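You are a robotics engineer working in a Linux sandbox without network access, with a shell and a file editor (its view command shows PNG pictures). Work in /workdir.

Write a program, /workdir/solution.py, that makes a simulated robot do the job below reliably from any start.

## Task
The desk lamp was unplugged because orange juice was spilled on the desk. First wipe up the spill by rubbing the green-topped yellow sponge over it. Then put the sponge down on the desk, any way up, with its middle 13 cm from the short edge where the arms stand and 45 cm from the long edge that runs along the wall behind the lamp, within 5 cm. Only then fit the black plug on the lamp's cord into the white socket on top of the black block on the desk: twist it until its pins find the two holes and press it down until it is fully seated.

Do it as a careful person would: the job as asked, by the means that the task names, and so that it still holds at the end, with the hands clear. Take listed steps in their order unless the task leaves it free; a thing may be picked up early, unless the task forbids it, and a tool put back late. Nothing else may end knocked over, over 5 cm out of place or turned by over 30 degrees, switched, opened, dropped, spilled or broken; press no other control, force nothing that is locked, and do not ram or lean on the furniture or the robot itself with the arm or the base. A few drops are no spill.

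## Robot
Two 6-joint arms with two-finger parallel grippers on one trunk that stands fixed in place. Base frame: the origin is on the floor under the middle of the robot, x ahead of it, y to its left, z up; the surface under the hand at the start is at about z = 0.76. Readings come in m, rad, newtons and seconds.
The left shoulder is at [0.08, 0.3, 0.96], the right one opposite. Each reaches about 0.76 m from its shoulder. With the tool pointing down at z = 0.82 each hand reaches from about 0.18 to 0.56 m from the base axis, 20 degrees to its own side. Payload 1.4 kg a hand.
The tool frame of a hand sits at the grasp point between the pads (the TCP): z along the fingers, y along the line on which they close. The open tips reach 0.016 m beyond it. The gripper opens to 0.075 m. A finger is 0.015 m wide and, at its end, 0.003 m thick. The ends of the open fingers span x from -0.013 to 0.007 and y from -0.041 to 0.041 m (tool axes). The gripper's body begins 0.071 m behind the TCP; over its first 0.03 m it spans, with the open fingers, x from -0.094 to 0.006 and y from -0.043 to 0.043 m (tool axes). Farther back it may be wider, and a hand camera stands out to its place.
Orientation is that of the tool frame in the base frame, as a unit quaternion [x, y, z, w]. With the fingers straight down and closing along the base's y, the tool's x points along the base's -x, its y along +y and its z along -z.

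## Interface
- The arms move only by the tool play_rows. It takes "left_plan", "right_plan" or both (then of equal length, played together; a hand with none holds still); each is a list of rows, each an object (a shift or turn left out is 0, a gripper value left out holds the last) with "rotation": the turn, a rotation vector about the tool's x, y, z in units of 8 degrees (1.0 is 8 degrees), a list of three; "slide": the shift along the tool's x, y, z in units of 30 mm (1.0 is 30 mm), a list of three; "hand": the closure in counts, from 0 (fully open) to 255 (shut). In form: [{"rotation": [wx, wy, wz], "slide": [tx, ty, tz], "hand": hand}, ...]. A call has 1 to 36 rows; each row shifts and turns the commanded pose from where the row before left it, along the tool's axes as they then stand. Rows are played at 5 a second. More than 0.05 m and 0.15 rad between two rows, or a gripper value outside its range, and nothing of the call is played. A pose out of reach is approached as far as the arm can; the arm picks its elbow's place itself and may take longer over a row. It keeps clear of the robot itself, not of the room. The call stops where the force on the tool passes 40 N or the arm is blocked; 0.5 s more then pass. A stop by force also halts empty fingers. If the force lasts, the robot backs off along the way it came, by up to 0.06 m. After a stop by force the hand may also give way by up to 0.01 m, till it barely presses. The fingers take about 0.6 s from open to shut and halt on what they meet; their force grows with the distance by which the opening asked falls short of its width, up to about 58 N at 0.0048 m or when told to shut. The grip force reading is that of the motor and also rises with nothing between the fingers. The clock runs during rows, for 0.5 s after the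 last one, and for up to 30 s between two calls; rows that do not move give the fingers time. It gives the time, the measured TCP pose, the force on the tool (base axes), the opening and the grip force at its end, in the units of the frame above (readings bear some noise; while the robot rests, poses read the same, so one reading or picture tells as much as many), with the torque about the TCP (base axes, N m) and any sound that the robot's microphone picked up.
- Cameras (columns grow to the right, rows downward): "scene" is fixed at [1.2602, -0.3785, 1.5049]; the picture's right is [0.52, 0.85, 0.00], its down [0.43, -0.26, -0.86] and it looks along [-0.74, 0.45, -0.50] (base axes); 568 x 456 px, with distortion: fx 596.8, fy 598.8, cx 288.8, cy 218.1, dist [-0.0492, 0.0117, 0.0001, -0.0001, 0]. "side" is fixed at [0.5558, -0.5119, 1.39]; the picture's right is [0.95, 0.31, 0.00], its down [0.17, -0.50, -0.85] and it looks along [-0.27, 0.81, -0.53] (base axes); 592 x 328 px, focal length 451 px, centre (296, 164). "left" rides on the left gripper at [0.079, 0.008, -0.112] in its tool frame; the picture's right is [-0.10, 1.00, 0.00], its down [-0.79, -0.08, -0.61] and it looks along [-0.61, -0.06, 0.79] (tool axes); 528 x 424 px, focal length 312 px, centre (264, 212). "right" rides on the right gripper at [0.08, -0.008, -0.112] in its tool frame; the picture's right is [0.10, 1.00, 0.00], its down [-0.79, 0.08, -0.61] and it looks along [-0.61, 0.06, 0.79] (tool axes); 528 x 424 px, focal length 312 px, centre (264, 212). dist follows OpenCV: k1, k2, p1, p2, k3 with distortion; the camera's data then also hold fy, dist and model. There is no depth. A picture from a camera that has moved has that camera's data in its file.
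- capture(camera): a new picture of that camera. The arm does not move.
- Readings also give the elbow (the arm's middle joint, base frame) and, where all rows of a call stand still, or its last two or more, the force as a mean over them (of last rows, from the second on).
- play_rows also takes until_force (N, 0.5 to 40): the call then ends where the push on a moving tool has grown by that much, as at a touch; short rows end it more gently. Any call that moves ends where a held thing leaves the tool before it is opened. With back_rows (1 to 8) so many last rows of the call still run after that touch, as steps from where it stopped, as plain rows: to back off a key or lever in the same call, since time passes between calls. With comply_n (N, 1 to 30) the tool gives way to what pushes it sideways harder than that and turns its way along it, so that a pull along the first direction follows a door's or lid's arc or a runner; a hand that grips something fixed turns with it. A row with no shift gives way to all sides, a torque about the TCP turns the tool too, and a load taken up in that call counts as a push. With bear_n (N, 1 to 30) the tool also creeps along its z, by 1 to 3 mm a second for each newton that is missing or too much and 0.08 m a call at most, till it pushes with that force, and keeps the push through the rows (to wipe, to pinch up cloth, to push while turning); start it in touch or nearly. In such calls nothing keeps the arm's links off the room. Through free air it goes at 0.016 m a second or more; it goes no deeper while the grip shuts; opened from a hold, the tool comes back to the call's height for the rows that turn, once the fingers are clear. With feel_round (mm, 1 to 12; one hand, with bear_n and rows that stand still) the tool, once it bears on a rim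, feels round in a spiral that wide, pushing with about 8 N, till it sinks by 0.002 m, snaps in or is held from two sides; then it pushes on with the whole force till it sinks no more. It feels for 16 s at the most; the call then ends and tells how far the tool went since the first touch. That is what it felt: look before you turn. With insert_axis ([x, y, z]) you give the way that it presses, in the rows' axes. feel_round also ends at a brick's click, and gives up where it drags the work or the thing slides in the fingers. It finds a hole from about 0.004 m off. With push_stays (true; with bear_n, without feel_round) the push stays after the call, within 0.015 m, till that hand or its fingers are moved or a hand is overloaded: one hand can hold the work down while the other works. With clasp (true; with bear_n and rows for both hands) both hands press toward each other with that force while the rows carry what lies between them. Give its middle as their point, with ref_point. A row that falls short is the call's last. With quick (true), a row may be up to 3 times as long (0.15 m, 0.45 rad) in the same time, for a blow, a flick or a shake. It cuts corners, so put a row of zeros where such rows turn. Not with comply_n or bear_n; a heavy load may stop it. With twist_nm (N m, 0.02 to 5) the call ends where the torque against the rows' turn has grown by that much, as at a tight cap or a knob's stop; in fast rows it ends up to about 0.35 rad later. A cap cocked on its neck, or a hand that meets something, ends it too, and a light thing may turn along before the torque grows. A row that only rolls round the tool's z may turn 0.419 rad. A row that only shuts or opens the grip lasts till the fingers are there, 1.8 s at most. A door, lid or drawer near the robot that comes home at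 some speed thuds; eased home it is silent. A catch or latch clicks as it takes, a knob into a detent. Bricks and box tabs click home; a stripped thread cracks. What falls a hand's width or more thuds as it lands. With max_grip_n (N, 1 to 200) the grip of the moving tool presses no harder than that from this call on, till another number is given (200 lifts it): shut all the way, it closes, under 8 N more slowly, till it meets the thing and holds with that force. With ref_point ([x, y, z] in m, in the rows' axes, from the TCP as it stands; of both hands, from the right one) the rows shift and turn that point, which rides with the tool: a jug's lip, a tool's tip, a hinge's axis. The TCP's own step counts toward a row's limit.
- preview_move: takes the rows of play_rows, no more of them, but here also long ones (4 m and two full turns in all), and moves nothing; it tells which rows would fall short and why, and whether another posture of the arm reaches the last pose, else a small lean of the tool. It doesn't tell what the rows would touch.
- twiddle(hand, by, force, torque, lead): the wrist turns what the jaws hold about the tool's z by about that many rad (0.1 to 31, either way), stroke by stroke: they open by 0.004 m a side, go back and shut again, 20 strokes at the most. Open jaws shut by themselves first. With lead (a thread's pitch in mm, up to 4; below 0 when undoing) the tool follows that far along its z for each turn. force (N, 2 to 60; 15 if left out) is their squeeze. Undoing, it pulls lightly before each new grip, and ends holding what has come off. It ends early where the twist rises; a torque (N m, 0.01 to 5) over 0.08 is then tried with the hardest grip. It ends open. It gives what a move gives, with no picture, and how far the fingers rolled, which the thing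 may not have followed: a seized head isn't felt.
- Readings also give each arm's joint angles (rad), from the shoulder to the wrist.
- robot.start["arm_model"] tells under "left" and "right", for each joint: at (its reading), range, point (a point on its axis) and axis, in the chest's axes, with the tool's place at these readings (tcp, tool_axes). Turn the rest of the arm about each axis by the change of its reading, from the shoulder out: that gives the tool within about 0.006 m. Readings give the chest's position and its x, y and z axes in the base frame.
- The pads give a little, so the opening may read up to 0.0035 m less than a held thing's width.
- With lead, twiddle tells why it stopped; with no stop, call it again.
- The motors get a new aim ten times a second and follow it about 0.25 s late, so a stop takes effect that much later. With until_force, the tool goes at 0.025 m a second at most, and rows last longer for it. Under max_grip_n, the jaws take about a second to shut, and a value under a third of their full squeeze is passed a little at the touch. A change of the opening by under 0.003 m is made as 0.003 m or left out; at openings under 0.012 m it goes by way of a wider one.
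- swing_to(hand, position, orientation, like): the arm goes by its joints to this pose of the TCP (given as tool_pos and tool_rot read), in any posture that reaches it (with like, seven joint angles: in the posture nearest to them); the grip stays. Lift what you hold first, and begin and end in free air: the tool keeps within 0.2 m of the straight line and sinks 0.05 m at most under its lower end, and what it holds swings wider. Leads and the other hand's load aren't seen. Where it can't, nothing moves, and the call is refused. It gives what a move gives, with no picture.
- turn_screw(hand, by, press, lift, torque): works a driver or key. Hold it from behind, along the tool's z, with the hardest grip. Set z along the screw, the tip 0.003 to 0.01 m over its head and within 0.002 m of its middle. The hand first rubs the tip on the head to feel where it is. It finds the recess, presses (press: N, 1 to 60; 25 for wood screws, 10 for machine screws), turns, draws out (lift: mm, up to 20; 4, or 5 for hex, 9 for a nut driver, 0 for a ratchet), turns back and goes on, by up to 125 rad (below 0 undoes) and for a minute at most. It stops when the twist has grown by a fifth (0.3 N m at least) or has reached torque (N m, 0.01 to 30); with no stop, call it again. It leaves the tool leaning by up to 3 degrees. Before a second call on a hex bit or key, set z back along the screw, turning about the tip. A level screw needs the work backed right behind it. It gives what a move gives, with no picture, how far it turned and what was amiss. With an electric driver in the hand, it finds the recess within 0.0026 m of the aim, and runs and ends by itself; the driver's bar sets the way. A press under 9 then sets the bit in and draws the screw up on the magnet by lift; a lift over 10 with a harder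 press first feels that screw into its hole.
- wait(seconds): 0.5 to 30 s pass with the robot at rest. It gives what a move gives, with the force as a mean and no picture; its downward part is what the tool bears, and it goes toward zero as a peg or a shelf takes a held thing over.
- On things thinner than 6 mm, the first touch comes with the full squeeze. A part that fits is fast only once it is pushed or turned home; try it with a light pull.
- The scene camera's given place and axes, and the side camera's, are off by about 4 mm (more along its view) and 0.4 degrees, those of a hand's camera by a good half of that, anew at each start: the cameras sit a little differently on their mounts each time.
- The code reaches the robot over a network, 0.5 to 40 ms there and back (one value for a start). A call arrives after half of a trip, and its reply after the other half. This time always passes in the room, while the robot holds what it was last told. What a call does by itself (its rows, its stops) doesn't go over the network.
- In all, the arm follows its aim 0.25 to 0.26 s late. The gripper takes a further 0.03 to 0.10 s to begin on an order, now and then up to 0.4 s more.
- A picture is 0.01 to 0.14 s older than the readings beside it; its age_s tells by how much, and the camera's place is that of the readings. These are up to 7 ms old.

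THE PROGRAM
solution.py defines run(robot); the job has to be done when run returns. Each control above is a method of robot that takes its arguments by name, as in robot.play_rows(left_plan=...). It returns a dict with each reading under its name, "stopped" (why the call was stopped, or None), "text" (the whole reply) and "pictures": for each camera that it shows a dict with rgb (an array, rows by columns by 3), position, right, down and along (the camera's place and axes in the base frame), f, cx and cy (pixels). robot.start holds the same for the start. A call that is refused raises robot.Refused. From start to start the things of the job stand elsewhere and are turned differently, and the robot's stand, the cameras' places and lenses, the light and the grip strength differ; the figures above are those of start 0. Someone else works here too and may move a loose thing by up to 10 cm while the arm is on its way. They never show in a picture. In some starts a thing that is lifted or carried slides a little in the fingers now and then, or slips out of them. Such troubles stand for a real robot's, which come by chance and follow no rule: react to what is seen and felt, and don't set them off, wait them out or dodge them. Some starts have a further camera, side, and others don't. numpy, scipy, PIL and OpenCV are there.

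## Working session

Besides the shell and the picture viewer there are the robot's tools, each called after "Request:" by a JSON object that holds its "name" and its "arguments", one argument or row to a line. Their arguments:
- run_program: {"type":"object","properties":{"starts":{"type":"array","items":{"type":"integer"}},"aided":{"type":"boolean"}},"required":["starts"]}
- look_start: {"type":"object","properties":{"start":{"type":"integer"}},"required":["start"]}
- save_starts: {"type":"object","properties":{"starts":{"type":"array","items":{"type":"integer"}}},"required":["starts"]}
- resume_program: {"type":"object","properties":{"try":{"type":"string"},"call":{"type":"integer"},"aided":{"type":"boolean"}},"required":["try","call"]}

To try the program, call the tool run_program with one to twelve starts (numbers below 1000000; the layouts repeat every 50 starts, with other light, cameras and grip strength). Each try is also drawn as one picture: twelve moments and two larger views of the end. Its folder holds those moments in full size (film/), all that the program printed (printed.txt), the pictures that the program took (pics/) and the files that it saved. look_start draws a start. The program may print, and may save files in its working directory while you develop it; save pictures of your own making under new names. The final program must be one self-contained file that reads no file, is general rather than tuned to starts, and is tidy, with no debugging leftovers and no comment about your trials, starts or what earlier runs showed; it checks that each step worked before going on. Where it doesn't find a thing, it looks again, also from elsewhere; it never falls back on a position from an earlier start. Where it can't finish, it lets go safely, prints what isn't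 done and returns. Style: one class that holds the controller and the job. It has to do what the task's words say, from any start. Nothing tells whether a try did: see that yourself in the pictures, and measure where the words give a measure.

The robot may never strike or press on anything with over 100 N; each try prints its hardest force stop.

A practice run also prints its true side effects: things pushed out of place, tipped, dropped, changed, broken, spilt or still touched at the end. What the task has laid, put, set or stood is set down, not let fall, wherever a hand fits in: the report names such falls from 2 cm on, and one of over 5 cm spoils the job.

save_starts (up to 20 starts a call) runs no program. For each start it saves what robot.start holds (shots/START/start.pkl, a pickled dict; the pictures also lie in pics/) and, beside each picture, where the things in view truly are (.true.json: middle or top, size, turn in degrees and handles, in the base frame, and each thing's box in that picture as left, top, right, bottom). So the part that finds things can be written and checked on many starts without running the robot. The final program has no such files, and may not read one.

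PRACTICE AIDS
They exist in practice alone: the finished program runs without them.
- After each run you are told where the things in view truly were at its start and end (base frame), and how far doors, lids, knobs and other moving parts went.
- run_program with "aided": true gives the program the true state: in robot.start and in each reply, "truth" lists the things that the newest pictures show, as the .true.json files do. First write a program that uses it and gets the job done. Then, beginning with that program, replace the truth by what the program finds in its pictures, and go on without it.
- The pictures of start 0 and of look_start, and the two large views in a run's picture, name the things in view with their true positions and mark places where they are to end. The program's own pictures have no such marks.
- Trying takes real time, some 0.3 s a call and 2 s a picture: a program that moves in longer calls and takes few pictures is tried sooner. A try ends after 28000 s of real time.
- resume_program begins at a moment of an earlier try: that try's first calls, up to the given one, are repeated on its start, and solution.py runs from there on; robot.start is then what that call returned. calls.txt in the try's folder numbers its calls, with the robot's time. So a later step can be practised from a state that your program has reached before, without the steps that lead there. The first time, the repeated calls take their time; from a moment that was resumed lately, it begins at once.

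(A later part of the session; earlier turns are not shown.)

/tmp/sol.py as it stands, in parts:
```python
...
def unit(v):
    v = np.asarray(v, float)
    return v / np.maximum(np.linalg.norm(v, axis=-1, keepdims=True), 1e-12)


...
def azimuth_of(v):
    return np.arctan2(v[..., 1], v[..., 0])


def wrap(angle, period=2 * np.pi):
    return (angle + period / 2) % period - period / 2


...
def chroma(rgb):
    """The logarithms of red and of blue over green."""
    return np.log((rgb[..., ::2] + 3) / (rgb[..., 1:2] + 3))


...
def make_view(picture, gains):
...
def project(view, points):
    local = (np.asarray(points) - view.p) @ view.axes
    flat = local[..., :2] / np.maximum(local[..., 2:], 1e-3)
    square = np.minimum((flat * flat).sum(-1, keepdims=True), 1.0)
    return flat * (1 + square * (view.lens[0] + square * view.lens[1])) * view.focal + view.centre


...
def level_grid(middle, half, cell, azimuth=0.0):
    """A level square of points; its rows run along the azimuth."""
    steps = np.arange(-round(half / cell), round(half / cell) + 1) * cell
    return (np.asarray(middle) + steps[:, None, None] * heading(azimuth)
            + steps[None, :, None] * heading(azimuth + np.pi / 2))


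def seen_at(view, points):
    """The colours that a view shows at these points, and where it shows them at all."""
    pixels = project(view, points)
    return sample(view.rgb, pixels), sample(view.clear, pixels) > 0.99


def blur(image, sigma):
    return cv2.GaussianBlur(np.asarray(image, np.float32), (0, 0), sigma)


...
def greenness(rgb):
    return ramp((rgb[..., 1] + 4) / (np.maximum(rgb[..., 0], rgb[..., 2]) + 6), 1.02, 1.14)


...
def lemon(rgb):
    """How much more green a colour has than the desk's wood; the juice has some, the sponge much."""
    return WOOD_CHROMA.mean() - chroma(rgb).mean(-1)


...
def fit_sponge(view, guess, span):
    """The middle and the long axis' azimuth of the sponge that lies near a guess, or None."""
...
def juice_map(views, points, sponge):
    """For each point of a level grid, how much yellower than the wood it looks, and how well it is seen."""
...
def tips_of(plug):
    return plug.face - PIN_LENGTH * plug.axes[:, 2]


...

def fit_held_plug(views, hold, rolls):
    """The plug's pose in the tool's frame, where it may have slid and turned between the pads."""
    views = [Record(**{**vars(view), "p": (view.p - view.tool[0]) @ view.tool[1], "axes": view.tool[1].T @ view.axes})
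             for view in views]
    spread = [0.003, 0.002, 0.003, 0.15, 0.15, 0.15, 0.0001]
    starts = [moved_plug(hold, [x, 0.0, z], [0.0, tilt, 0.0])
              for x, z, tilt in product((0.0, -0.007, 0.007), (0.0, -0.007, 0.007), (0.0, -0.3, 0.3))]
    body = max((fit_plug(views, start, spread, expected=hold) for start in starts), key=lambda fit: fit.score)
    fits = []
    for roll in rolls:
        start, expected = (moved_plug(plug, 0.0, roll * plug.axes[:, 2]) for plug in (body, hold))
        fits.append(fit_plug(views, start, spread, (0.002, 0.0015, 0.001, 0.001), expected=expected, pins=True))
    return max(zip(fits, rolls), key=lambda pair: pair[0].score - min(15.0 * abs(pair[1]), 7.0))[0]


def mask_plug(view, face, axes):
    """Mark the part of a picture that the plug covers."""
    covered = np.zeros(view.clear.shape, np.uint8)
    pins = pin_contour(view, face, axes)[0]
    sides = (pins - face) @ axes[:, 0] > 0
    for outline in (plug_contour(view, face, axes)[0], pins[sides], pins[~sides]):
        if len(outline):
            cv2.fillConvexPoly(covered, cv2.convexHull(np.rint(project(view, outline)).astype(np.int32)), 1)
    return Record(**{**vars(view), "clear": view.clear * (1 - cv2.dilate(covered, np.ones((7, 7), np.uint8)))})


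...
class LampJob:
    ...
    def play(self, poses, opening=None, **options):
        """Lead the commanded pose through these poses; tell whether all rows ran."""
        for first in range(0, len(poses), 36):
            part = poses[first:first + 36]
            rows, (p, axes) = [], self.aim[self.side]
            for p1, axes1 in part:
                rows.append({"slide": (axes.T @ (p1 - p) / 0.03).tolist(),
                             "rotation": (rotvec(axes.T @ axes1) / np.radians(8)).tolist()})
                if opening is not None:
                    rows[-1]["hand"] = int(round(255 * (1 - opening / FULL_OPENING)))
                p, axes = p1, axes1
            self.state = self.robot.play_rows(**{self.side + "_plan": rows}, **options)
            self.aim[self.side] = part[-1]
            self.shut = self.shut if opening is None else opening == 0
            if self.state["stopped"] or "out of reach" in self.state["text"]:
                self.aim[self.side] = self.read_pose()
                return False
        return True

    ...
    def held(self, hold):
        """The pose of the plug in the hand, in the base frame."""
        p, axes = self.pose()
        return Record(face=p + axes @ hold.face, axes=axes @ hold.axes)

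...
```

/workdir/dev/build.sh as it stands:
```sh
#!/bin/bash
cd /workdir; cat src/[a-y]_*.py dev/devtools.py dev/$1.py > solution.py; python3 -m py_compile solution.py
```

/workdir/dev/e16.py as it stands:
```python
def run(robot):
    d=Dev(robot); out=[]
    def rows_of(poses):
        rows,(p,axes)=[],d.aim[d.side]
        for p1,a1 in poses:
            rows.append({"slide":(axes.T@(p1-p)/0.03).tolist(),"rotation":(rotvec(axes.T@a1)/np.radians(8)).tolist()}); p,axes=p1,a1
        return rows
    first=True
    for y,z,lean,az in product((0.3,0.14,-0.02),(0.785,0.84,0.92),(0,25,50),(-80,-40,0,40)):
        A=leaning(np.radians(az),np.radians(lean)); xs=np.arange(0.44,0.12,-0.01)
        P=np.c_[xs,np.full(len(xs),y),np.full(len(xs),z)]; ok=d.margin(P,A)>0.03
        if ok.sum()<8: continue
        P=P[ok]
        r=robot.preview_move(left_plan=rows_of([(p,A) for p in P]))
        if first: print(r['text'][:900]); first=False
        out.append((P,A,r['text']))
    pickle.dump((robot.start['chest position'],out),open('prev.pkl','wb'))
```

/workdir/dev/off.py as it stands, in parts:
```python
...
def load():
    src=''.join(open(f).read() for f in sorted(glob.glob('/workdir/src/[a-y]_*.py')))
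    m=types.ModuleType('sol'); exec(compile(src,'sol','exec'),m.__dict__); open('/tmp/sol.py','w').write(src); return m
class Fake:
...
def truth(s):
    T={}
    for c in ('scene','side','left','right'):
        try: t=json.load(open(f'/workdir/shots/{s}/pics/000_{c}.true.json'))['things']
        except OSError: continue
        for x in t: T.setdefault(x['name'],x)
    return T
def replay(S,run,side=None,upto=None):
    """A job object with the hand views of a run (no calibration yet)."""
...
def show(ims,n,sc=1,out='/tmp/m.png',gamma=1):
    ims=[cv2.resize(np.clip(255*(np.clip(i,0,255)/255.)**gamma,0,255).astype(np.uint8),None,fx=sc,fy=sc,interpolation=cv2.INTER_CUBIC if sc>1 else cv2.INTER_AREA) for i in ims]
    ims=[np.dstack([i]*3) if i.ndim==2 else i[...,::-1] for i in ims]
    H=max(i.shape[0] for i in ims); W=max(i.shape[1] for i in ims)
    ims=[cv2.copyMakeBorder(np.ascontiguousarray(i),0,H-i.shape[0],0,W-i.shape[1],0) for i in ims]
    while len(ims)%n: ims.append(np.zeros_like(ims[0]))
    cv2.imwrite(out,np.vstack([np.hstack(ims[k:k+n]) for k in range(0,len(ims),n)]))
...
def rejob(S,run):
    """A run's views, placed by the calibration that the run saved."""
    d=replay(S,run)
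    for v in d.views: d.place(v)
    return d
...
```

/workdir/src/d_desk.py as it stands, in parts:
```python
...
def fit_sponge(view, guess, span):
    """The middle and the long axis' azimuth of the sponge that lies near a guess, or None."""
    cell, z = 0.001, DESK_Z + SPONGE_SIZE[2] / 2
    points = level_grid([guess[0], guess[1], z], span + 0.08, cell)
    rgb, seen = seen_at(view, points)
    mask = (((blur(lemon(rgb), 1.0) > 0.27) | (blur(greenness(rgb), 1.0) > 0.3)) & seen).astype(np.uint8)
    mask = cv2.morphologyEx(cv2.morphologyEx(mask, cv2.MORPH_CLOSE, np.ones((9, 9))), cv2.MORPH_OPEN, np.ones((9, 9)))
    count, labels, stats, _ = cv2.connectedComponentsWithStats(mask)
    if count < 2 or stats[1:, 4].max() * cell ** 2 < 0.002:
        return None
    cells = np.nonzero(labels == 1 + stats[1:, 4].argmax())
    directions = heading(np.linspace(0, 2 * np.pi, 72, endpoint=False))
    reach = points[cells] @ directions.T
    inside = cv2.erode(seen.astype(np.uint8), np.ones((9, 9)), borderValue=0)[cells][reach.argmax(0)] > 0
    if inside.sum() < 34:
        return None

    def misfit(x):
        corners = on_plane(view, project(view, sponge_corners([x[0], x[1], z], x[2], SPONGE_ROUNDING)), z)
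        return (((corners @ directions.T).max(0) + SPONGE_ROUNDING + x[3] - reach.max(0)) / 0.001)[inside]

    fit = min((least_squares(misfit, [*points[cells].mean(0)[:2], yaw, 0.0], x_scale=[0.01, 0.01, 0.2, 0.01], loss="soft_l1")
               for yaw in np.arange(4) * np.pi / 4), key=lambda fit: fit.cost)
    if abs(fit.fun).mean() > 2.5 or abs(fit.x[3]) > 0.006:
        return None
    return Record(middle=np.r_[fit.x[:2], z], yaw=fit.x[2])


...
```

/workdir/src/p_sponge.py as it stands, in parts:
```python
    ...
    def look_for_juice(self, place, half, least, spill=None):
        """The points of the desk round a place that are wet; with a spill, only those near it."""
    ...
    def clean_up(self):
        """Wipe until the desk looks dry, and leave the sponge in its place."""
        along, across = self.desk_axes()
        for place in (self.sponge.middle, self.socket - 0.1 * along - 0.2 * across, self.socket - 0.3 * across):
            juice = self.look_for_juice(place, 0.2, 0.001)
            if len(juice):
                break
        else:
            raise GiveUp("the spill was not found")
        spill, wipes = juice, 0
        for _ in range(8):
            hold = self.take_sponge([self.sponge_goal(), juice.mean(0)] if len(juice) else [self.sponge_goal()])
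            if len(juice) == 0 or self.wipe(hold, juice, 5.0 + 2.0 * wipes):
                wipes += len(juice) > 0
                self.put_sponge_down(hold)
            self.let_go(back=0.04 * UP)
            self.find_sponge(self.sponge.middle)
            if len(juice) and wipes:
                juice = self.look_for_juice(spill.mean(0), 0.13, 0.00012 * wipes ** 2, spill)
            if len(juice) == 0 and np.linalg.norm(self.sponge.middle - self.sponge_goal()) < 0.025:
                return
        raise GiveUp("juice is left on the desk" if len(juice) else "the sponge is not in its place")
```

```bash
cd /workdir && cat > /tmp/t43.py <<'E'
import sys; sys.path.insert(0,'/workdir/dev')
from off import *
S=load(); np.set_printoptions(precision=3,suppress=True,linewidth=200)
ims=[]
for run,calls in (('037_start40',(19,49,56)),('037_start46',(33,36,44))):
    d=rejob(S,run)
    for c in calls:
        v=min(d.views,key=lambda v:abs(v.call-c)); print(v.call,v.tool[0],S.fit_sponge(v,d.sponge.middle,0.05),d.gains[d.side])
        ims.append(v.rgb[::-1,::-1])
show(ims,3,1)
E
python3 /tmp/t43.py
```

```text
19 [0.336 0.218 0.986] namespace(middle=array([0.365, 0.217, 0.775]), yaw=np.float64(0.04147385054713271)) [1. 1. 1.]
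49 [0.338 0.216 0.848] None [1. 1. 1.]
56 [0.342 0.218 0.853] None [1. 1. 1.]
33 [0.276 0.259 0.989] namespace(middle=array([0.309, 0.238, 0.775]), yaw=np.float64(2.712603046146968)) [1.    1.    1.049]
36 [0.272 0.224 0.99 ] namespace(middle=array([0.31 , 0.24 , 0.775]), yaw=np.float64(2.68027522891371)) [1.    1.    1.049]
44 [0.362 0.16  0.99 ] namespace(middle=array([0.311, 0.237, 0.775]), yaw=np.float64(2.7588910241048126)) [1.    1.    1.049]
```

View /tmp/m.png

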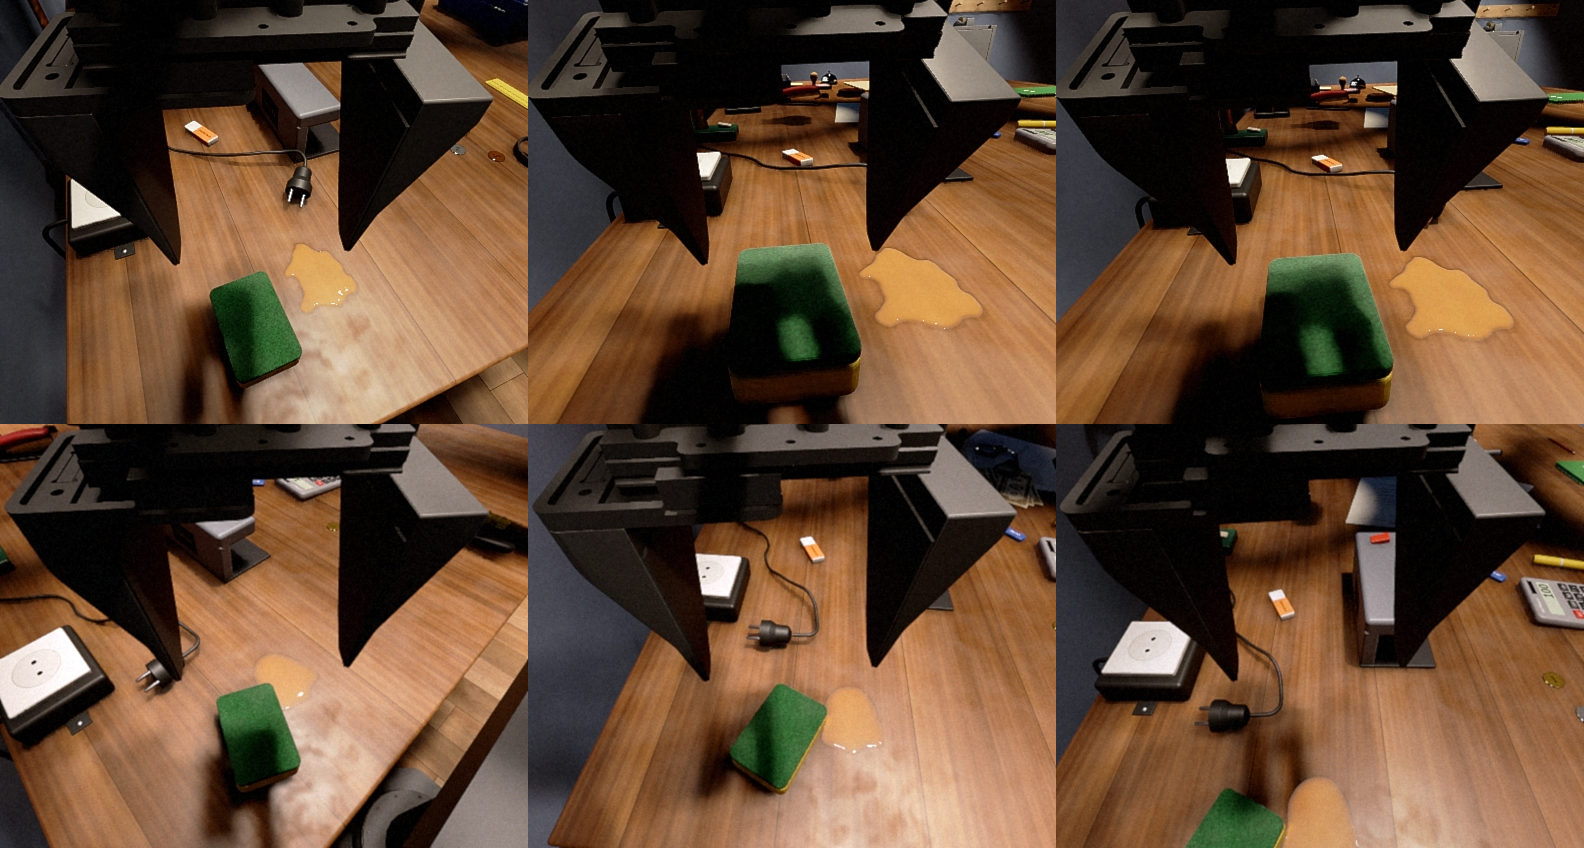

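```bash
cd /workdir && cat > /tmp/t44.py <<'E'
import sys; sys.path.insert(0,'/workdir/dev')
from off import *
S=load(); np.set_printoptions(precision=3,suppress=True,linewidth=200)
ims=[]
d=rejob(S,'037_start40'); v=min(d.views,key=lambda v:abs(v.call-49))
P=S.level_grid(d.sponge.middle,0.13,0.001); rgb,seen=S.seen_at(v,P)
m=((S.blur(S.lemon(rgb),1.0)>0.27)|(S.blur(S.greenness(rgb),1.0)>0.3))&seen
ims+=[255*(rgb/255)**0.5,m*255.0,np.clip(S.blur(S.lemon(rgb),1.0)*400+50,0,255),S.blur(S.greenness(rgb),1)*255]
d=rejob(S,'037_start46')
V=[min(d.views,key=lambda v:abs(v.call-c)) for c in (33,36)]+[S.make_view(r['pictures'][k['camera']],d.gains[k['camera']]) for n,k,r in d.log[36:39] if n=='capture' and k['camera'] in('scene','side')]
print(len(V),d.gains)
P=S.level_grid([0.33,0.18,0.76],0.13,0.001); P2=S.level_grid([0.33,0.18,0.76],0.13,0.002)
for v in V:
    rgb,seen=S.seen_at(v,P); ims.append(rgb)
ims+= [np.zeros((261,261))]*(4-len(V))
for v in V:
    t,w=S.juice_map([v],P2,d.sponge); ims.append(cv2.resize(np.clip(t*1500+60,0,255)*(w>0),(261,261)))
    rgb,seen=S.seen_at(v,P2); ch=S.chroma(rgb); print('juice',np.median(rgb[60:68,60:68],(0,1)),np.median(ch[60:68,60:68],(0,1)),'wood',np.median(rgb[90:120,20:50],(0,1)),np.median(ch[90:120,20:50],(0,1)))
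t,w=S.juice_map(V,P2,d.sponge); ims.append(cv2.resize(np.clip(t*1500+60,0,255)*(w>0),(261,261)))
show(ims,4,1.3)
E
python3 /tmp/t44.py
```

```text
4 {'scene': array([1.   , 1.   , 0.998], dtype=float32), 'right': array([0.953, 1.   , 1.124], dtype=float32), 'left': array([1.   , 1.   , 1.049], dtype=float32), 'side': array([1., 1., 1.], dtype=float32)}
juice [233.417 179.427 123.853] [ 0.257 -0.363] wood [198.494 139.912 102.34 ] [ 0.346 -0.308]
juice [227.775 166.109 108.589] [ 0.312 -0.411] wood [196.365 137.809  99.775] [ 0.35  -0.313]
juice [142.549  89.616  42.929] [ 0.456 -0.699] wood [118.847  78.926  48.19 ] [ 0.401 -0.476]
juice [179.172 124.196  73.383] [ 0.353 -0.492] wood [166.828 131.275 104.062] [ 0.241 -0.225]
```

View /tmp/m.png

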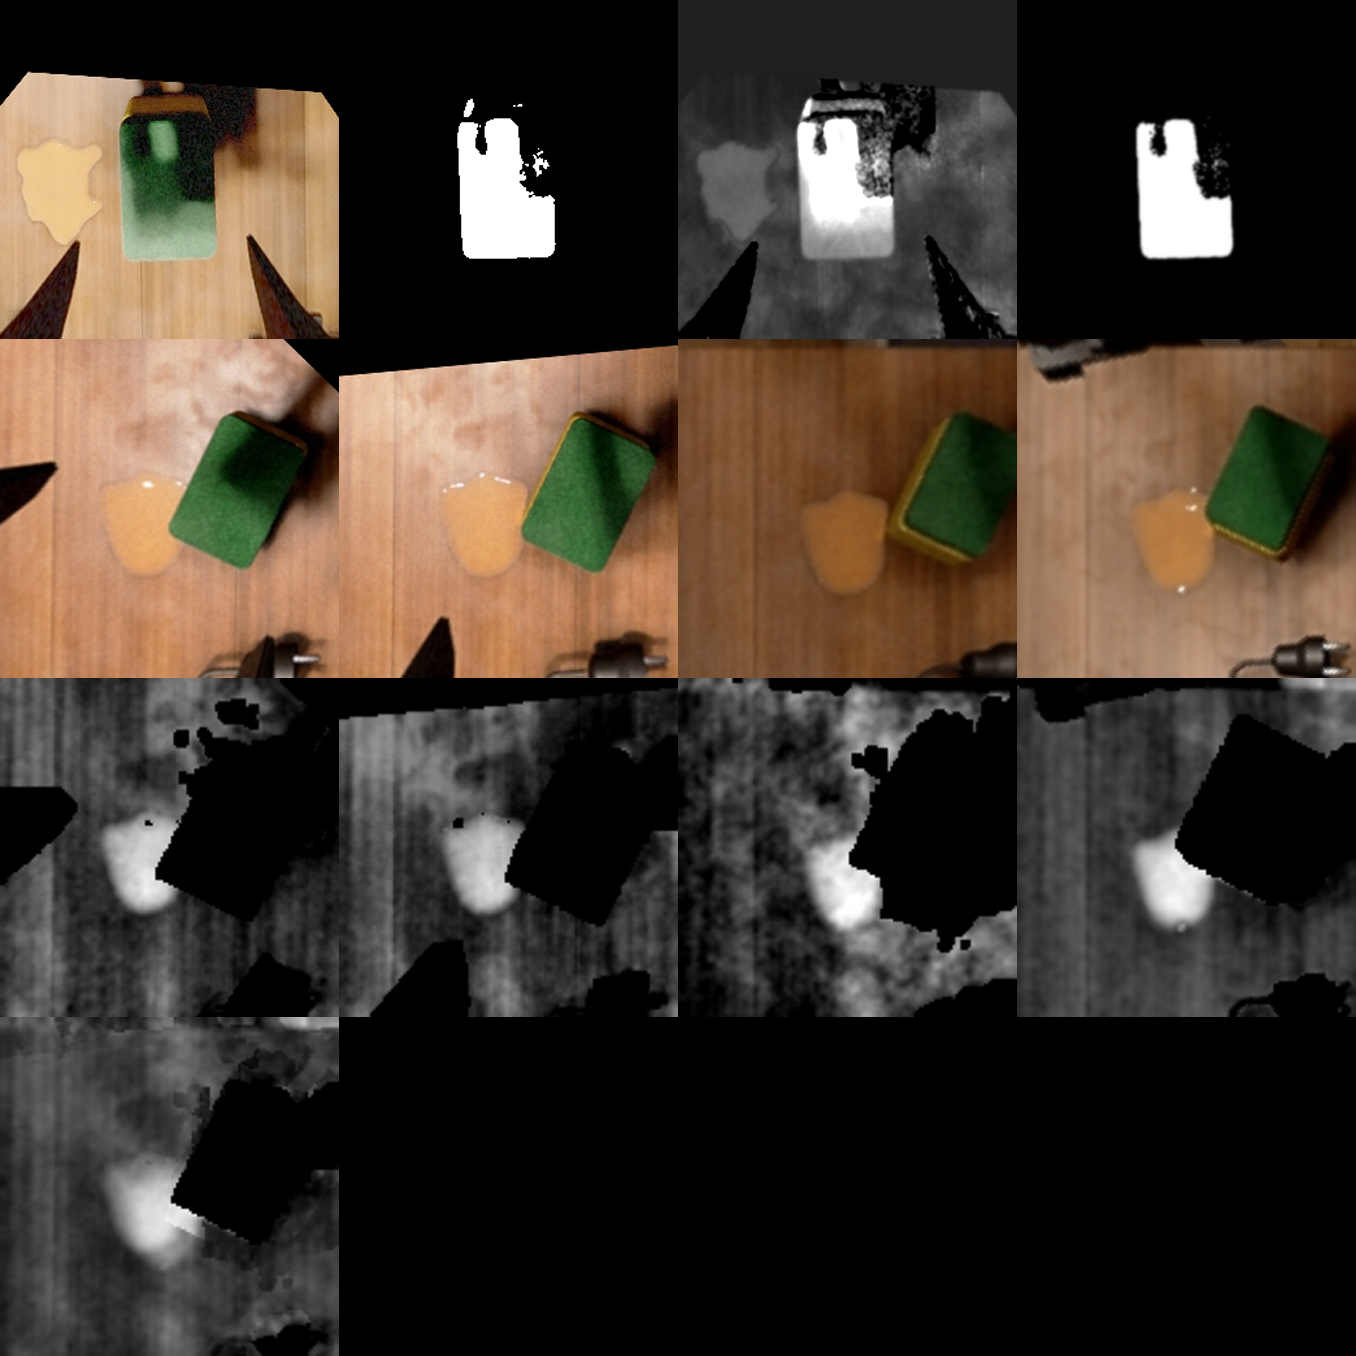

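```bash
cd /workdir && cat /tmp/t33.py; python3 - <<'E'
def sub(f,a,b):
    s=open(f).read(); assert s.count(a)==1,(f,a,s.count(a)); open(f,'w').write(s.replace(a,b))
sub('src/d_desk.py','''    inside = cv2.erode(seen.astype(np.uint8), np.ones((9, 9)), borderValue=0)[cells][reach.argmax(0)] > 0
    if inside.sum() < 34:
        return None
''','''    judged = seen & ((blur(rgb.max(-1), 1.0) > 25) | (mask > 0))
    inside = cv2.erode(judged.astype(np.uint8), np.ones((9, 9)), borderValue=0)[cells][reach.argmax(0)] > 0
    if inside.sum() < 30:
        return None
''')
sub('src/p_sponge.py','self.look_for_juice(place, 0.2, 0.001)','self.look_for_juice(place, 0.2, 0.0004)')
E
cat > /tmp/t45.py <<'E'
import sys; sys.path.insert(0,'/workdir/dev')
from off import *
S=load(); np.set_printoptions(precision=1,suppress=True,linewidth=200)
for run in sorted(glob.glob('/workdir/runs/03[57]_*')):
    run=run.split('/')[-1]; d=rejob(S,run); out=[]
    for v in d.views:
        t=v.truth.get('sponge')
        if not t or t['centre'][2]>0.779 or v.opening<0.07: continue
        c=np.array(t['centre']); px=S.project(v,c)
        if np.linalg.norm(v.p-c)>0.36 or not(170<px[0]<360 and 40<px[1]<230): continue
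        f=S.fit_sponge(v,c,0.05)
        out.append('%d:%s'%(v.call,'NONE' if f is None else '%.0f,%.0f'%tuple((f.middle-c)[:2]*1000)))
    print(run,' '.join(out))
E
python3 /tmp/t45.py
```

```text
import sys; sys.path.insert(0,'/workdir/dev')
from off import *
S=load(); np.set_printoptions(precision=1,suppress=True)
for run in ('032_start2','032_start30','033_start0','033_start2','033_start30'):
    d=rejob(S,run); g=d.sponge.middle
    print(run,[ (f and str(np.r_[(f.middle-g)[:2]*1000,np.degrees(S.wrap(f.yaw-d.sponge.yaw,np.pi))])) for f in [S.fit_sponge(v,g,0.05) for v in d.views[-4:]]])
for run in RUNS:
    d=job(S,run); g=np.array(d.T['sponge']['centre'])
    fs=[S.fit_sponge(v,g,0.1) for v in d.views if S.seen_at(v,g)[1]]
    print(run,len(fs),sum(f is not None for f in fs),'max err %.1f'%max([np.linalg.norm((f.middle-g)[:2])*1000 for f in fs if f]+[0]),end=' | ')
035_start0 19:-1,-0 45:-1,1 48:-1,0 54:0,-1 57:0,-3 79:2,-3
035_start1 19:-6,-3 50:-6,-2 53:-6,-2 58:-4,-3 61:-5,-2 76:-8,-4 81:-6,-5 84:-4,-5 96:-8,-4 99:-6,-5 101:-4,-5 110:-9,-3 113:-6,-4 116:-4,-6 125:-7,-2 128:-6,-5 130:-5,-4 139:-8,-4 142:-6,-5 144:-5,-5 153:-8,-5 156:-7,-6 159:-4,-7 168:-8,-3 171:-6,-5 173:-5,-5
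035_start12 19:2,-1 40:2,1 43:1,-1 48:3,-0 51:3,-3 73:2,-4
035_start18 19:11,-3 40:12,-0 43:11,-2 49:13,-2 52:13,-3 74:11,-5
035_start29 19:11,-4 40:12,-3 43:11,-3 48:12,-3 51:13,-2 73:12,-7
035_start39 20:-3,-2 40:-3,-1 43:-2,-1 48:-1,-1 50:-1,-3 72:-2,-3
035_start4 19:-1,-3 54:-3,-0 58:-4,1
035_start5 19:-3,2 50:-3,4 53:-3,5 58:-2,3 61:-2,4 83:1,-0 95:1,-1 99:2,-2 114:-4,1 126:-2,1 129:NONE 138:-4,1 141:NONE 144:-4,1 147:-2,2 149:NONE 158:-4,2 161:NONE 163:NONE 172:-4,1 175:NONE 177:NONE 186:-4,1 189:NONE 191:NONE
037_start1 19:-5,-4 42:-5,-3 45:-6,-2 50:-4,-3 53:-4,-2 75:-8,-6
037_start12 19:2,-1 40:2,2 43:1,-0 49:3,-1 52:3,-3 74:3,-4
037_start31 19:-0,-2 36:1,-0 49:1,-0 52:0,-1
037_start32 19:-8,1 40:-8,4 43:-8,3 48:-9,1 51:-9,-1
037_start37 19:-11,1 40:-11,2 43:-10,2 49:-9,3 51:-10,4 73:-8,0
037_start39 20:-1,-0 37:-2,-0 40:-2,-1 45:-1,-1 48:-2,-2 70:-1,-3
037_start4 19:-2,-3 49:-3,1 52:-3,1
037_start40 19:-4,3 40:-3,6 43:-3,5 49:-3,3 53:-3,5 56:-2,4 60:-3,5 63:-3,3 67:-3,5 70:-1,3 74:-3,5 77:-2,3 81:-3,5 84:-2,3
037_start46 19:-7,-9 33:-8,-8 36:-7,-7
037_start5 19:-3,2 50:-3,4 53:-2,5 58:-1,2 61:-2,4 83:1,-1
```

```bash
cd /workdir && cat > /tmp/t46.py <<'E'
import sys; sys.path.insert(0,'/workdir/dev')
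from off import *
S=load(); np.set_printoptions(precision=1,suppress=True,linewidth=200,floatmode='fixed')
import re
for run in sorted(glob.glob('/workdir/runs/03[457]_*')):
    run=run.split('/')[-1]
    tr=open(f'/workdir/runs/{run}/trace.txt').read().split('\n')
    calls=[(int(l.split()[0]),l) for l in tr if ' sight ' in l]
    if not calls: continue
    d=replay(S,run,upto=0); d.side='left'; out=[]
    for c,l in calls[:7]:
        h=[k['hold'] for n,k,r in d.log[:c] if n=='note' and 'hold' in k][-1]; h=S.Record(**h)
        seq=d.log[c-5:c-1]
        if any(n!='play_rows' for n,k,r in seq) or len(seq[0][1].get('left_plan',[]))!=3: continue
        z=[]
        for n,k,r in seq: d.state=r; z.append((S.tips_of(d.held(h))-d.socket)[2]*1000)
        tz=re.findall(r'\(\[(.*?)\], \S+, (\S+)\)',l)
        out.append('%s %s'%(np.array(z),tz and (tz[0][0].split(',')[2]+' t'+tz[0][1])))
    print(run,' | '.join(out))
E
python3 /tmp/t46.py
```

```text
034_start30 [ -1.2 -13.8 -20.5 -14.3]  0.82 t1
035_start0 [ -1.3  -7.1 -15.1 -11.5]  0.822 t1
035_start12 [-0.6 -2.2 -5.1 -1.1]  0.835 t7 | [-0.6 -2.6 -5.6 -1.7]  0.835 t7 | [-0.5 -2.6 -5.0 -1.3]  0.835 t6 | [-0.6 -2.8 -5.6 -1.6]  0.835 t6 | [-1.1 -2.4 -5.3 -1.4]  0.835 t5 | [-0.7 -2.4 -5.6 -1.3]  0.835 t5
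035_start18 [-1.2 -3.6 -7.2 -3.1]  0.833 t7 | [-2.3 -4.1 -7.3 -3.0]  0.834 t0 | [-1.9 -3.7 -7.2 -2.4]  0.834 t1 | [ -2.5  -5.7 -13.1  -9.4]  0.828 t2
035_start29 [ -1.7  -5.5 -14.6 -11.8]  0.822 t0
035_start39 [ 0.2 -1.1 -3.5 -0.1]  0.834 t1 | [ 0.3 -1.3 -3.4 -0.2]  0.834 t1 | [ 0.9 -1.4 -3.0 -0.2]  0.834 t1 | [ 0.3 -1.3 -3.8 -0.5]  0.834 t1 | [ 0.3 -1.3 -3.0 -0.2]  0.834 t1 | [ 0.3 -1.2 -3.0  0.1]  0.834 t0
035_start4 [  6.1  -8.9 -16.3 -10.6]  0.823 t3 | [ -8.4 -13.1 -18.5 -12.7]  0.821 t1
037_start1 [  5.9  -4.9 -13.6 -11.2]  0.82 t0
037_start12 [ -0.5 -13.2 -19.0 -15.3]  0.82 t1
037_start31 [ -2.6 -12.7 -18.5 -13.4]  0.821 t1
037_start32 [ 2.2 -0.2 -4.8 -0.4]  0.834 t5 | [ -3.1 -13.7 -18.4 -14.5]  0.82 t1
037_start37 [  3.8  -9.7 -17.2 -14.1]  0.82 t1
037_start39 [ -0.4 -12.4 -16.2 -13.7]  0.829 t4 | [ -3.4  -6.8 -11.3  -8.3]  0.827 t3
037_start4 [ 1.1 -2.4 -6.7 -0.9]  0.834 t6 | [ 0.3 -2.5 -6.6 -1.1]  0.834 t8 | [ 0.2 -2.3 -6.6 -0.8]  0.835 t12 | [ 1.7 -2.0 -6.5 -1.6]  0.835 t28 | [ 4.1 -3.2 -7.5 -2.0]  0.834 t33
037_start5 [ -0.5  -9.2 -16.0 -12.9]  0.821 t2
```

```bash
cd /workdir && python3 - <<'E'
import pickle,numpy as np
for run,c in (('037_start4',124),('035_start12',152),('035_start18',161),('035_start39',184)):
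    s,log,cal=pickle.load(open('runs/%s/log.pkl'%run,'rb'))
    print(run,sum(n!='note' for n,k,r in log[:c]),log[c-1][0],list(s['pictures']))
for n in range(0,50,4):
    s=pickle.load(open(f'shots/{n}/start.pkl','rb')); p=s['pictures']
    print(n,[(k,np.round(p[k]['position'],2).tolist(),round(p[k]['f'])) for k in ('scene','side') if k in p])
E
cat > dev/e17.py <<'E'
def run(robot):
    out={}
    for name in ('scene','side','left'):
        try: out[name]=robot.capture(camera=name)
        except robot.Refused: pass
    pickle.dump(out,open('caps.pkl','wb'))
E
bash dev/build.sh e17
```

```text
037_start4 121 capture ['scene', 'right', 'left', 'side']
035_start12 147 capture ['scene', 'right', 'left', 'side']
035_start18 156 capture ['scene', 'right', 'left', 'side']
035_start39 177 capture ['scene', 'right', 'left', 'side']
0 [('scene', [1.26, -0.38, 1.5], 597), ('side', [0.56, -0.51, 1.39], 451)]
4 [('scene', [1.25, -0.15, 1.81], 597), ('side', [0.76, -0.41, 1.55], 451)]
8 [('scene', [1.29, 0.35, 1.82], 597), ('side', [0.31, -0.35, 1.59], 359)]
12 [('scene', [1.05, -0.0, 1.45], 549), ('side', [0.53, -0.5, 1.45], 451)]
16 [('scene', [1.15, 0.18, 1.43], 597), ('side', [0.85, -0.48, 1.43], 451)]
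20 [('scene', [1.14, 0.06, 1.4], 597), ('side', [0.4, -0.85, 1.59], 451)]
24 [('scene', [0.86, -0.15, 1.47], 489), ('side', [1.29, 0.42, 1.54], 451)]
28 [('scene', [0.86, -0.25, 1.61], 506), ('side', [0.27, -0.59, 1.89], 451)]
32 [('scene', [1.02, -0.0, 1.49], 542), ('side', [0.52, -0.55, 1.37], 451)]
36 [('scene', [1.03, -0.02, 1.49], 597), ('side', [0.51, -0.54, 1.6], 451)]
40 [('scene', [0.92, -0.05, 1.52], 542), ('side', [0.77, -0.63, 1.77], 451)]
44 [('scene', [0.98, 0.15, 1.55], 597), ('side', [0.68, -0.48, 1.55], 451)]
48 [('scene', [1.05, 0.06, 1.44], 597), ('side', [0.58, -0.55, 1.55], 451)]
```

```bash
cd /workdir && cat > /tmp/t47.py <<'E'
import sys; sys.path.insert(0,'/workdir/dev')
from off import *
import os
S=load(); np.set_printoptions(precision=1,suppress=True,linewidth=200,floatmode='fixed')
def cases():
    if os.path.exists('/tmp/held.pkl') and len(sys.argv)<2: return pickle.load(open('/tmp/held.pkl','rb'))
    C=[]
    for run in sorted(glob.glob('/workdir/runs/03[4-9]_*')+glob.glob('/workdir/runs/04*')):
        run=run.split('/')[-1]
        try: d=rejob(S,run)
        except Exception as e: continue
        if d.socket is None or not hasattr(d,'notes'): continue
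        T=[t for v in d.views for t in v.truth.values() if t['name']=='desk socket']
        if not T: continue
        off=np.r_[d.socket[:2]-T[0]['centre'][:2],0]
        N=[(n,k) for n,k in d.notes if 'hold' in k or 'grasp' in k]
        for (n0,k0),(n1,k1),(n2,k2) in zip(N,N[1:],N[2:]):
            if 'grasp' in k0 and 'hold' in k1 and 'hold' in k2 and 'match' in k2['hold']:
                v=d.views[n2-1]; v2=d.views[min(n2,len(d.views)-1)]
                if 'lamp plug' in v.truth: C.append(dict(run=run,view=v,next=v2,prior=S.Record(**k1['hold']),old=S.Record(**k2['hold']),grasp=k0['grasp'],off=off,socket=d.socket))
    pickle.dump(C,open('/tmp/held.pkl','wb')); return C
def err(c,h,v=None):
    v=v or c['view']; p,A=v.tool; t=v.truth['lamp plug']; ax=A@h.axes; cen=p+A@(h.face+0.0105*h.axes[:,2])
    e=cen-c['off']-t['centre']; r=S.unit(cen-v.p)
    return np.degrees(np.arccos(ax[2,2]))-t.get('tilt',0), e@r*1000, S.wrap(np.degrees(S.azimuth_of(ax[:,0]))-t['yaw'],180)
if __name__=='__main__':
  for c in cases():
    h=c['old']; print('%-12s %s %3.0f'%(c['run'],'neck' if c['grasp']['neck'] else 'ring',np.degrees(c['grasp']['lean'])),'tilt',c['view'].truth['lamp plug'].get('tilt'),'prior',np.array(err(c,c['prior'])),'fit',np.array(err(c,h)),'swell %.2f -> %.2f'%(c['prior'].swell*1000,h.swell*1000),'m %.2f'%h.match)
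E
python3 /tmp/t47.py x
```

```text
034_start30  neck  60 tilt 25 prior [-0.5 -0.5 -3.7] fit [-0.5 -2.0  0.2] swell -0.51 -> -0.50 m 0.79
035_start0   neck  50 tilt 49 prior [ 0.5 -5.0 -1.8] fit [ 0.0 -2.8 -2.6] swell -0.31 -> -0.32 m 0.64
035_start12  neck  60 tilt 50 prior [-4.3 -1.7 -5.6] fit [ 7.8 -3.8 -3.1] swell -0.51 -> -0.51 m 0.63
035_start18  neck  75 tilt 60 prior [ 0.4 -2.8 28.8] fit [ -0.4  -3.0 -20.4] swell -0.12 -> -0.11 m 0.64
035_start29  neck  55 tilt 51 prior [-0.9 -3.6  6.7] fit [-0.7 -2.4 -3.5] swell -0.12 -> -0.13 m 0.62
035_start39  ring  70 tilt 70 prior [ 0.7 -0.7  3.2] fit [0.7 0.2 9.1] swell -0.32 -> -0.32 m 0.47
035_start39  ring  70 tilt 71 prior [ 1.5 -5.3  5.3] fit [ 0.7 -2.6  0.7] swell -0.43 -> -0.43 m 0.62
035_start4   neck  60 tilt 27 prior [-4.9 -2.3 -2.9] fit [-1.9 -2.6  0.7] swell -0.94 -> -0.91 m 0.76
037_start1   neck  60 tilt 56 prior [  5.5 -10.0   0.6] fit [-1.8 -6.7  0.7] swell -0.19 -> -0.21 m 0.63
037_start12  neck  65 tilt 53 prior [-0.8 -1.2 -2.4] fit [ 3.0 -2.2 -0.8] swell -0.30 -> -0.30 m 0.70
037_start31  neck  50 tilt 6 prior [ 3.7 -1.5  1.8] fit [ 0.2 -1.3  0.0] swell -0.08 -> -0.10 m 0.67
037_start31  neck  55 tilt 16 prior [-1.1 -2.8 -7.3] fit [-0.6 -1.8 -0.8] swell -0.26 -> -0.27 m 0.77
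037_start32  neck  50 tilt 41 prior [ 1.1 -2.9  1.5] fit [-0.1 -2.1  0.9] swell -0.07 -> -0.08 m 0.64
037_start32  neck  50 tilt 39 prior [ 0.7 -0.3  9.3] fit [ 0.8 -0.2  0.8] swell -0.14 -> -0.15 m 0.78
037_start37  neck  50 tilt 34 prior [ 1.2 -3.1 -1.6] fit [-0.2 -1.4  0.7] swell -0.52 -> -0.52 m 0.78
037_start39  ring  65 tilt 63 prior [ 1.2 -3.2 -7.1] fit [-9.2 -2.4 -2.0] swell -0.69 -> -0.67 m 0.57
037_start39  neck  50 tilt 46 prior [ 2.9 -2.7  0.5] fit [-0.9 -1.8  0.6] swell -0.53 -> -0.53 m 0.75
037_start4   neck  60 tilt 26 prior [-5.3 -2.4  0.9] fit [ 2.2 -4.5 -0.8] swell -0.88 -> -0.85 m 0.68
037_start5   neck  50 tilt 46 prior [-2.1 -0.3 -6.8] fit [-0.6 -1.4  1.7] swell -0.34 -> -0.33 m 0.69
037_start5   neck  50 tilt 48 prior [-3.6 -0.4 -4.1] fit [ 0.0 -0.7  1.5] swell -0.28 -> -0.27 m 0.69
037_start5   neck  50 tilt 44 prior [-0.3 -1.0 -2.7] fit [ 0.1 -1.0  1.3] swell -0.30 -> -0.30 m 0.70
```

```bash
cd /workdir && cat > /tmp/t48.py <<'E'
import sys; sys.path.insert(0,'/tmp')
from t47 import *
src=open('/tmp/sol.py').read()
def variant(sig):
    g=dict(S.__dict__); a=src.index('def fit_held_plug'); b=src.index('def mask_plug')
    exec(src[a:b].replace('0.15, 0.15, 0.15, 0.0001]','0.15, 0.15, 0.15, %g]'%sig),g); return g['fit_held_plug']
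R=[]
for c in cases():
    v2=c['next']; near='lamp plug' in v2.truth and np.linalg.norm(v2.tool[0]-c['socket'])<0.09
    if not near: continue
    row=[]
    for k,sw,sig in ((1,0,1e-4),(0.5,0,1e-4),(0,-0.0001,1e-4),(0,-0.0001,3e-4)):
        h=S.Record(**vars(c['prior'])); h.swell=h.swell*k+sw
        f=variant(sig)([c['view']],h,np.radians([0,-15,15,-30,30]))
        row.append([err(c,f)[0],err(c,f,v2)[1],f.swell*1000*10])
    R.append(row); print('%-12s %3.0f'%(c['run'],np.degrees(c['grasp']['lean'])),*np.array(row),'prior %.1f'%err(c,c['prior'],v2)[1])
R=np.array(R); print('mean',*R.mean(0)); print('std',*R.std(0))
E
python3 /tmp/t48.py
```

```text
034_start30   60 [-0.0 -1.5 -4.8] [ 0.3 -0.3 -2.7] [ 1.1  0.3 -1.3] [ 0.6 -0.2 -2.3] prior 0.3
035_start0    50 [ 0.0 -2.2 -3.2] [ 0.3 -1.5 -1.7] [ 0.9 -1.5 -1.2] [-0.3 -1.3 -2.3] prior -4.4
035_start12   60 [ 7.8 -2.5 -5.1] [ 6.8 -0.7 -2.6] [ 6.2  0.0 -1.1] [ 6.3 -0.9 -1.3] prior -0.4
035_start18   75 [-1.1  2.2 -1.2] [-1.0  1.9 -0.6] [-0.9  1.5 -0.9] [-0.7  1.5 -0.7] prior 1.5
035_start29   55 [-0.7 -1.8 -1.3] [-0.6 -1.7 -0.7] [-1.1 -1.8 -1.1] [-1.3 -2.6 -1.4] prior -3.0
035_start39   70 [ 0.7  2.8 -3.2] [ 1.1  0.1 -1.4] [ 0.4  0.9 -0.9] [-1.0  1.4 -0.1] prior 2.0
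035_start39   70 [ 0.7  0.7 -4.3] [ 0.2  0.9 -2.3] [-0.4  1.3 -1.1] [-0.1  1.1 -1.7] prior -1.9
035_start4    60 [-1.9 -0.8 -9.1] [ 2.0  0.7 -4.8] [ 0.7  3.0 -1.6] [-0.4  1.9 -4.1] prior -0.5
037_start1    60 [-1.8 -4.1 -2.1] [-1.0 -3.2 -1.2] [-0.6 -2.8 -1.3] [-2.0 -3.0 -2.6] prior -7.4
037_start12   65 [ 3.0 -0.7 -3.0] [ 1.9  1.1 -1.5] [ 0.7  1.4 -1.1] [ 1.6  0.4 -1.7] prior 0.4
037_start31   55 [-0.6 -1.2 -2.7] [-0.1 -1.1 -1.7] [-0.5 -1.0 -1.4] [-0.4 -1.4 -2.5] prior -2.2
037_start32   50 [-0.1 -2.1 -0.8] [ 0.5 -2.0 -0.5] [ 0.2 -2.3 -1.1] [-0.3 -2.6 -1.4] prior -2.8
037_start32   50 [ 0.8 -1.1 -1.5] [ 0.6 -1.3 -0.8] [ 0.6 -1.4 -1.1] [ 0.7 -1.4 -1.2] prior -1.3
037_start37   50 [-0.2  0.1 -5.2] [-0.0  0.3 -2.7] [ 0.7  2.0 -1.3] [-0.2  1.1 -2.8] prior -1.6
037_start39   65 [-9.2 -0.9 -6.7] [-8.0  0.7 -3.4] [-1.0  1.2 -1.0] [-2.3  1.7 -0.1] prior -1.7
037_start39   50 [-0.9 -1.4 -5.3] [-0.4  0.4 -2.9] [ 0.4  0.7 -1.4] [ 0.0  0.1 -3.0] prior -2.3
037_start4    60 [ 2.2 -3.4 -8.5] [ 0.1  0.5 -4.6] [ 1.2  2.1 -1.6] [ 0.0  0.4 -3.2] prior -1.3
037_start5    50 [ 0.1 -1.4 -3.0] [ 0.6 -1.0 -1.6] [ 0.4 -1.4 -1.1] [ 0.6 -1.2 -1.3] prior -1.4
mean [-0.1 -1.1 -3.9] [ 0.2 -0.3 -2.1] [ 0.5  0.1 -1.2] [ 0.0 -0.3 -1.9]
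std [3.1 1.7 2.4] [2.6 1.3 1.2] [1.6 1.7 0.2] [1.8 1.5 1.0]
```

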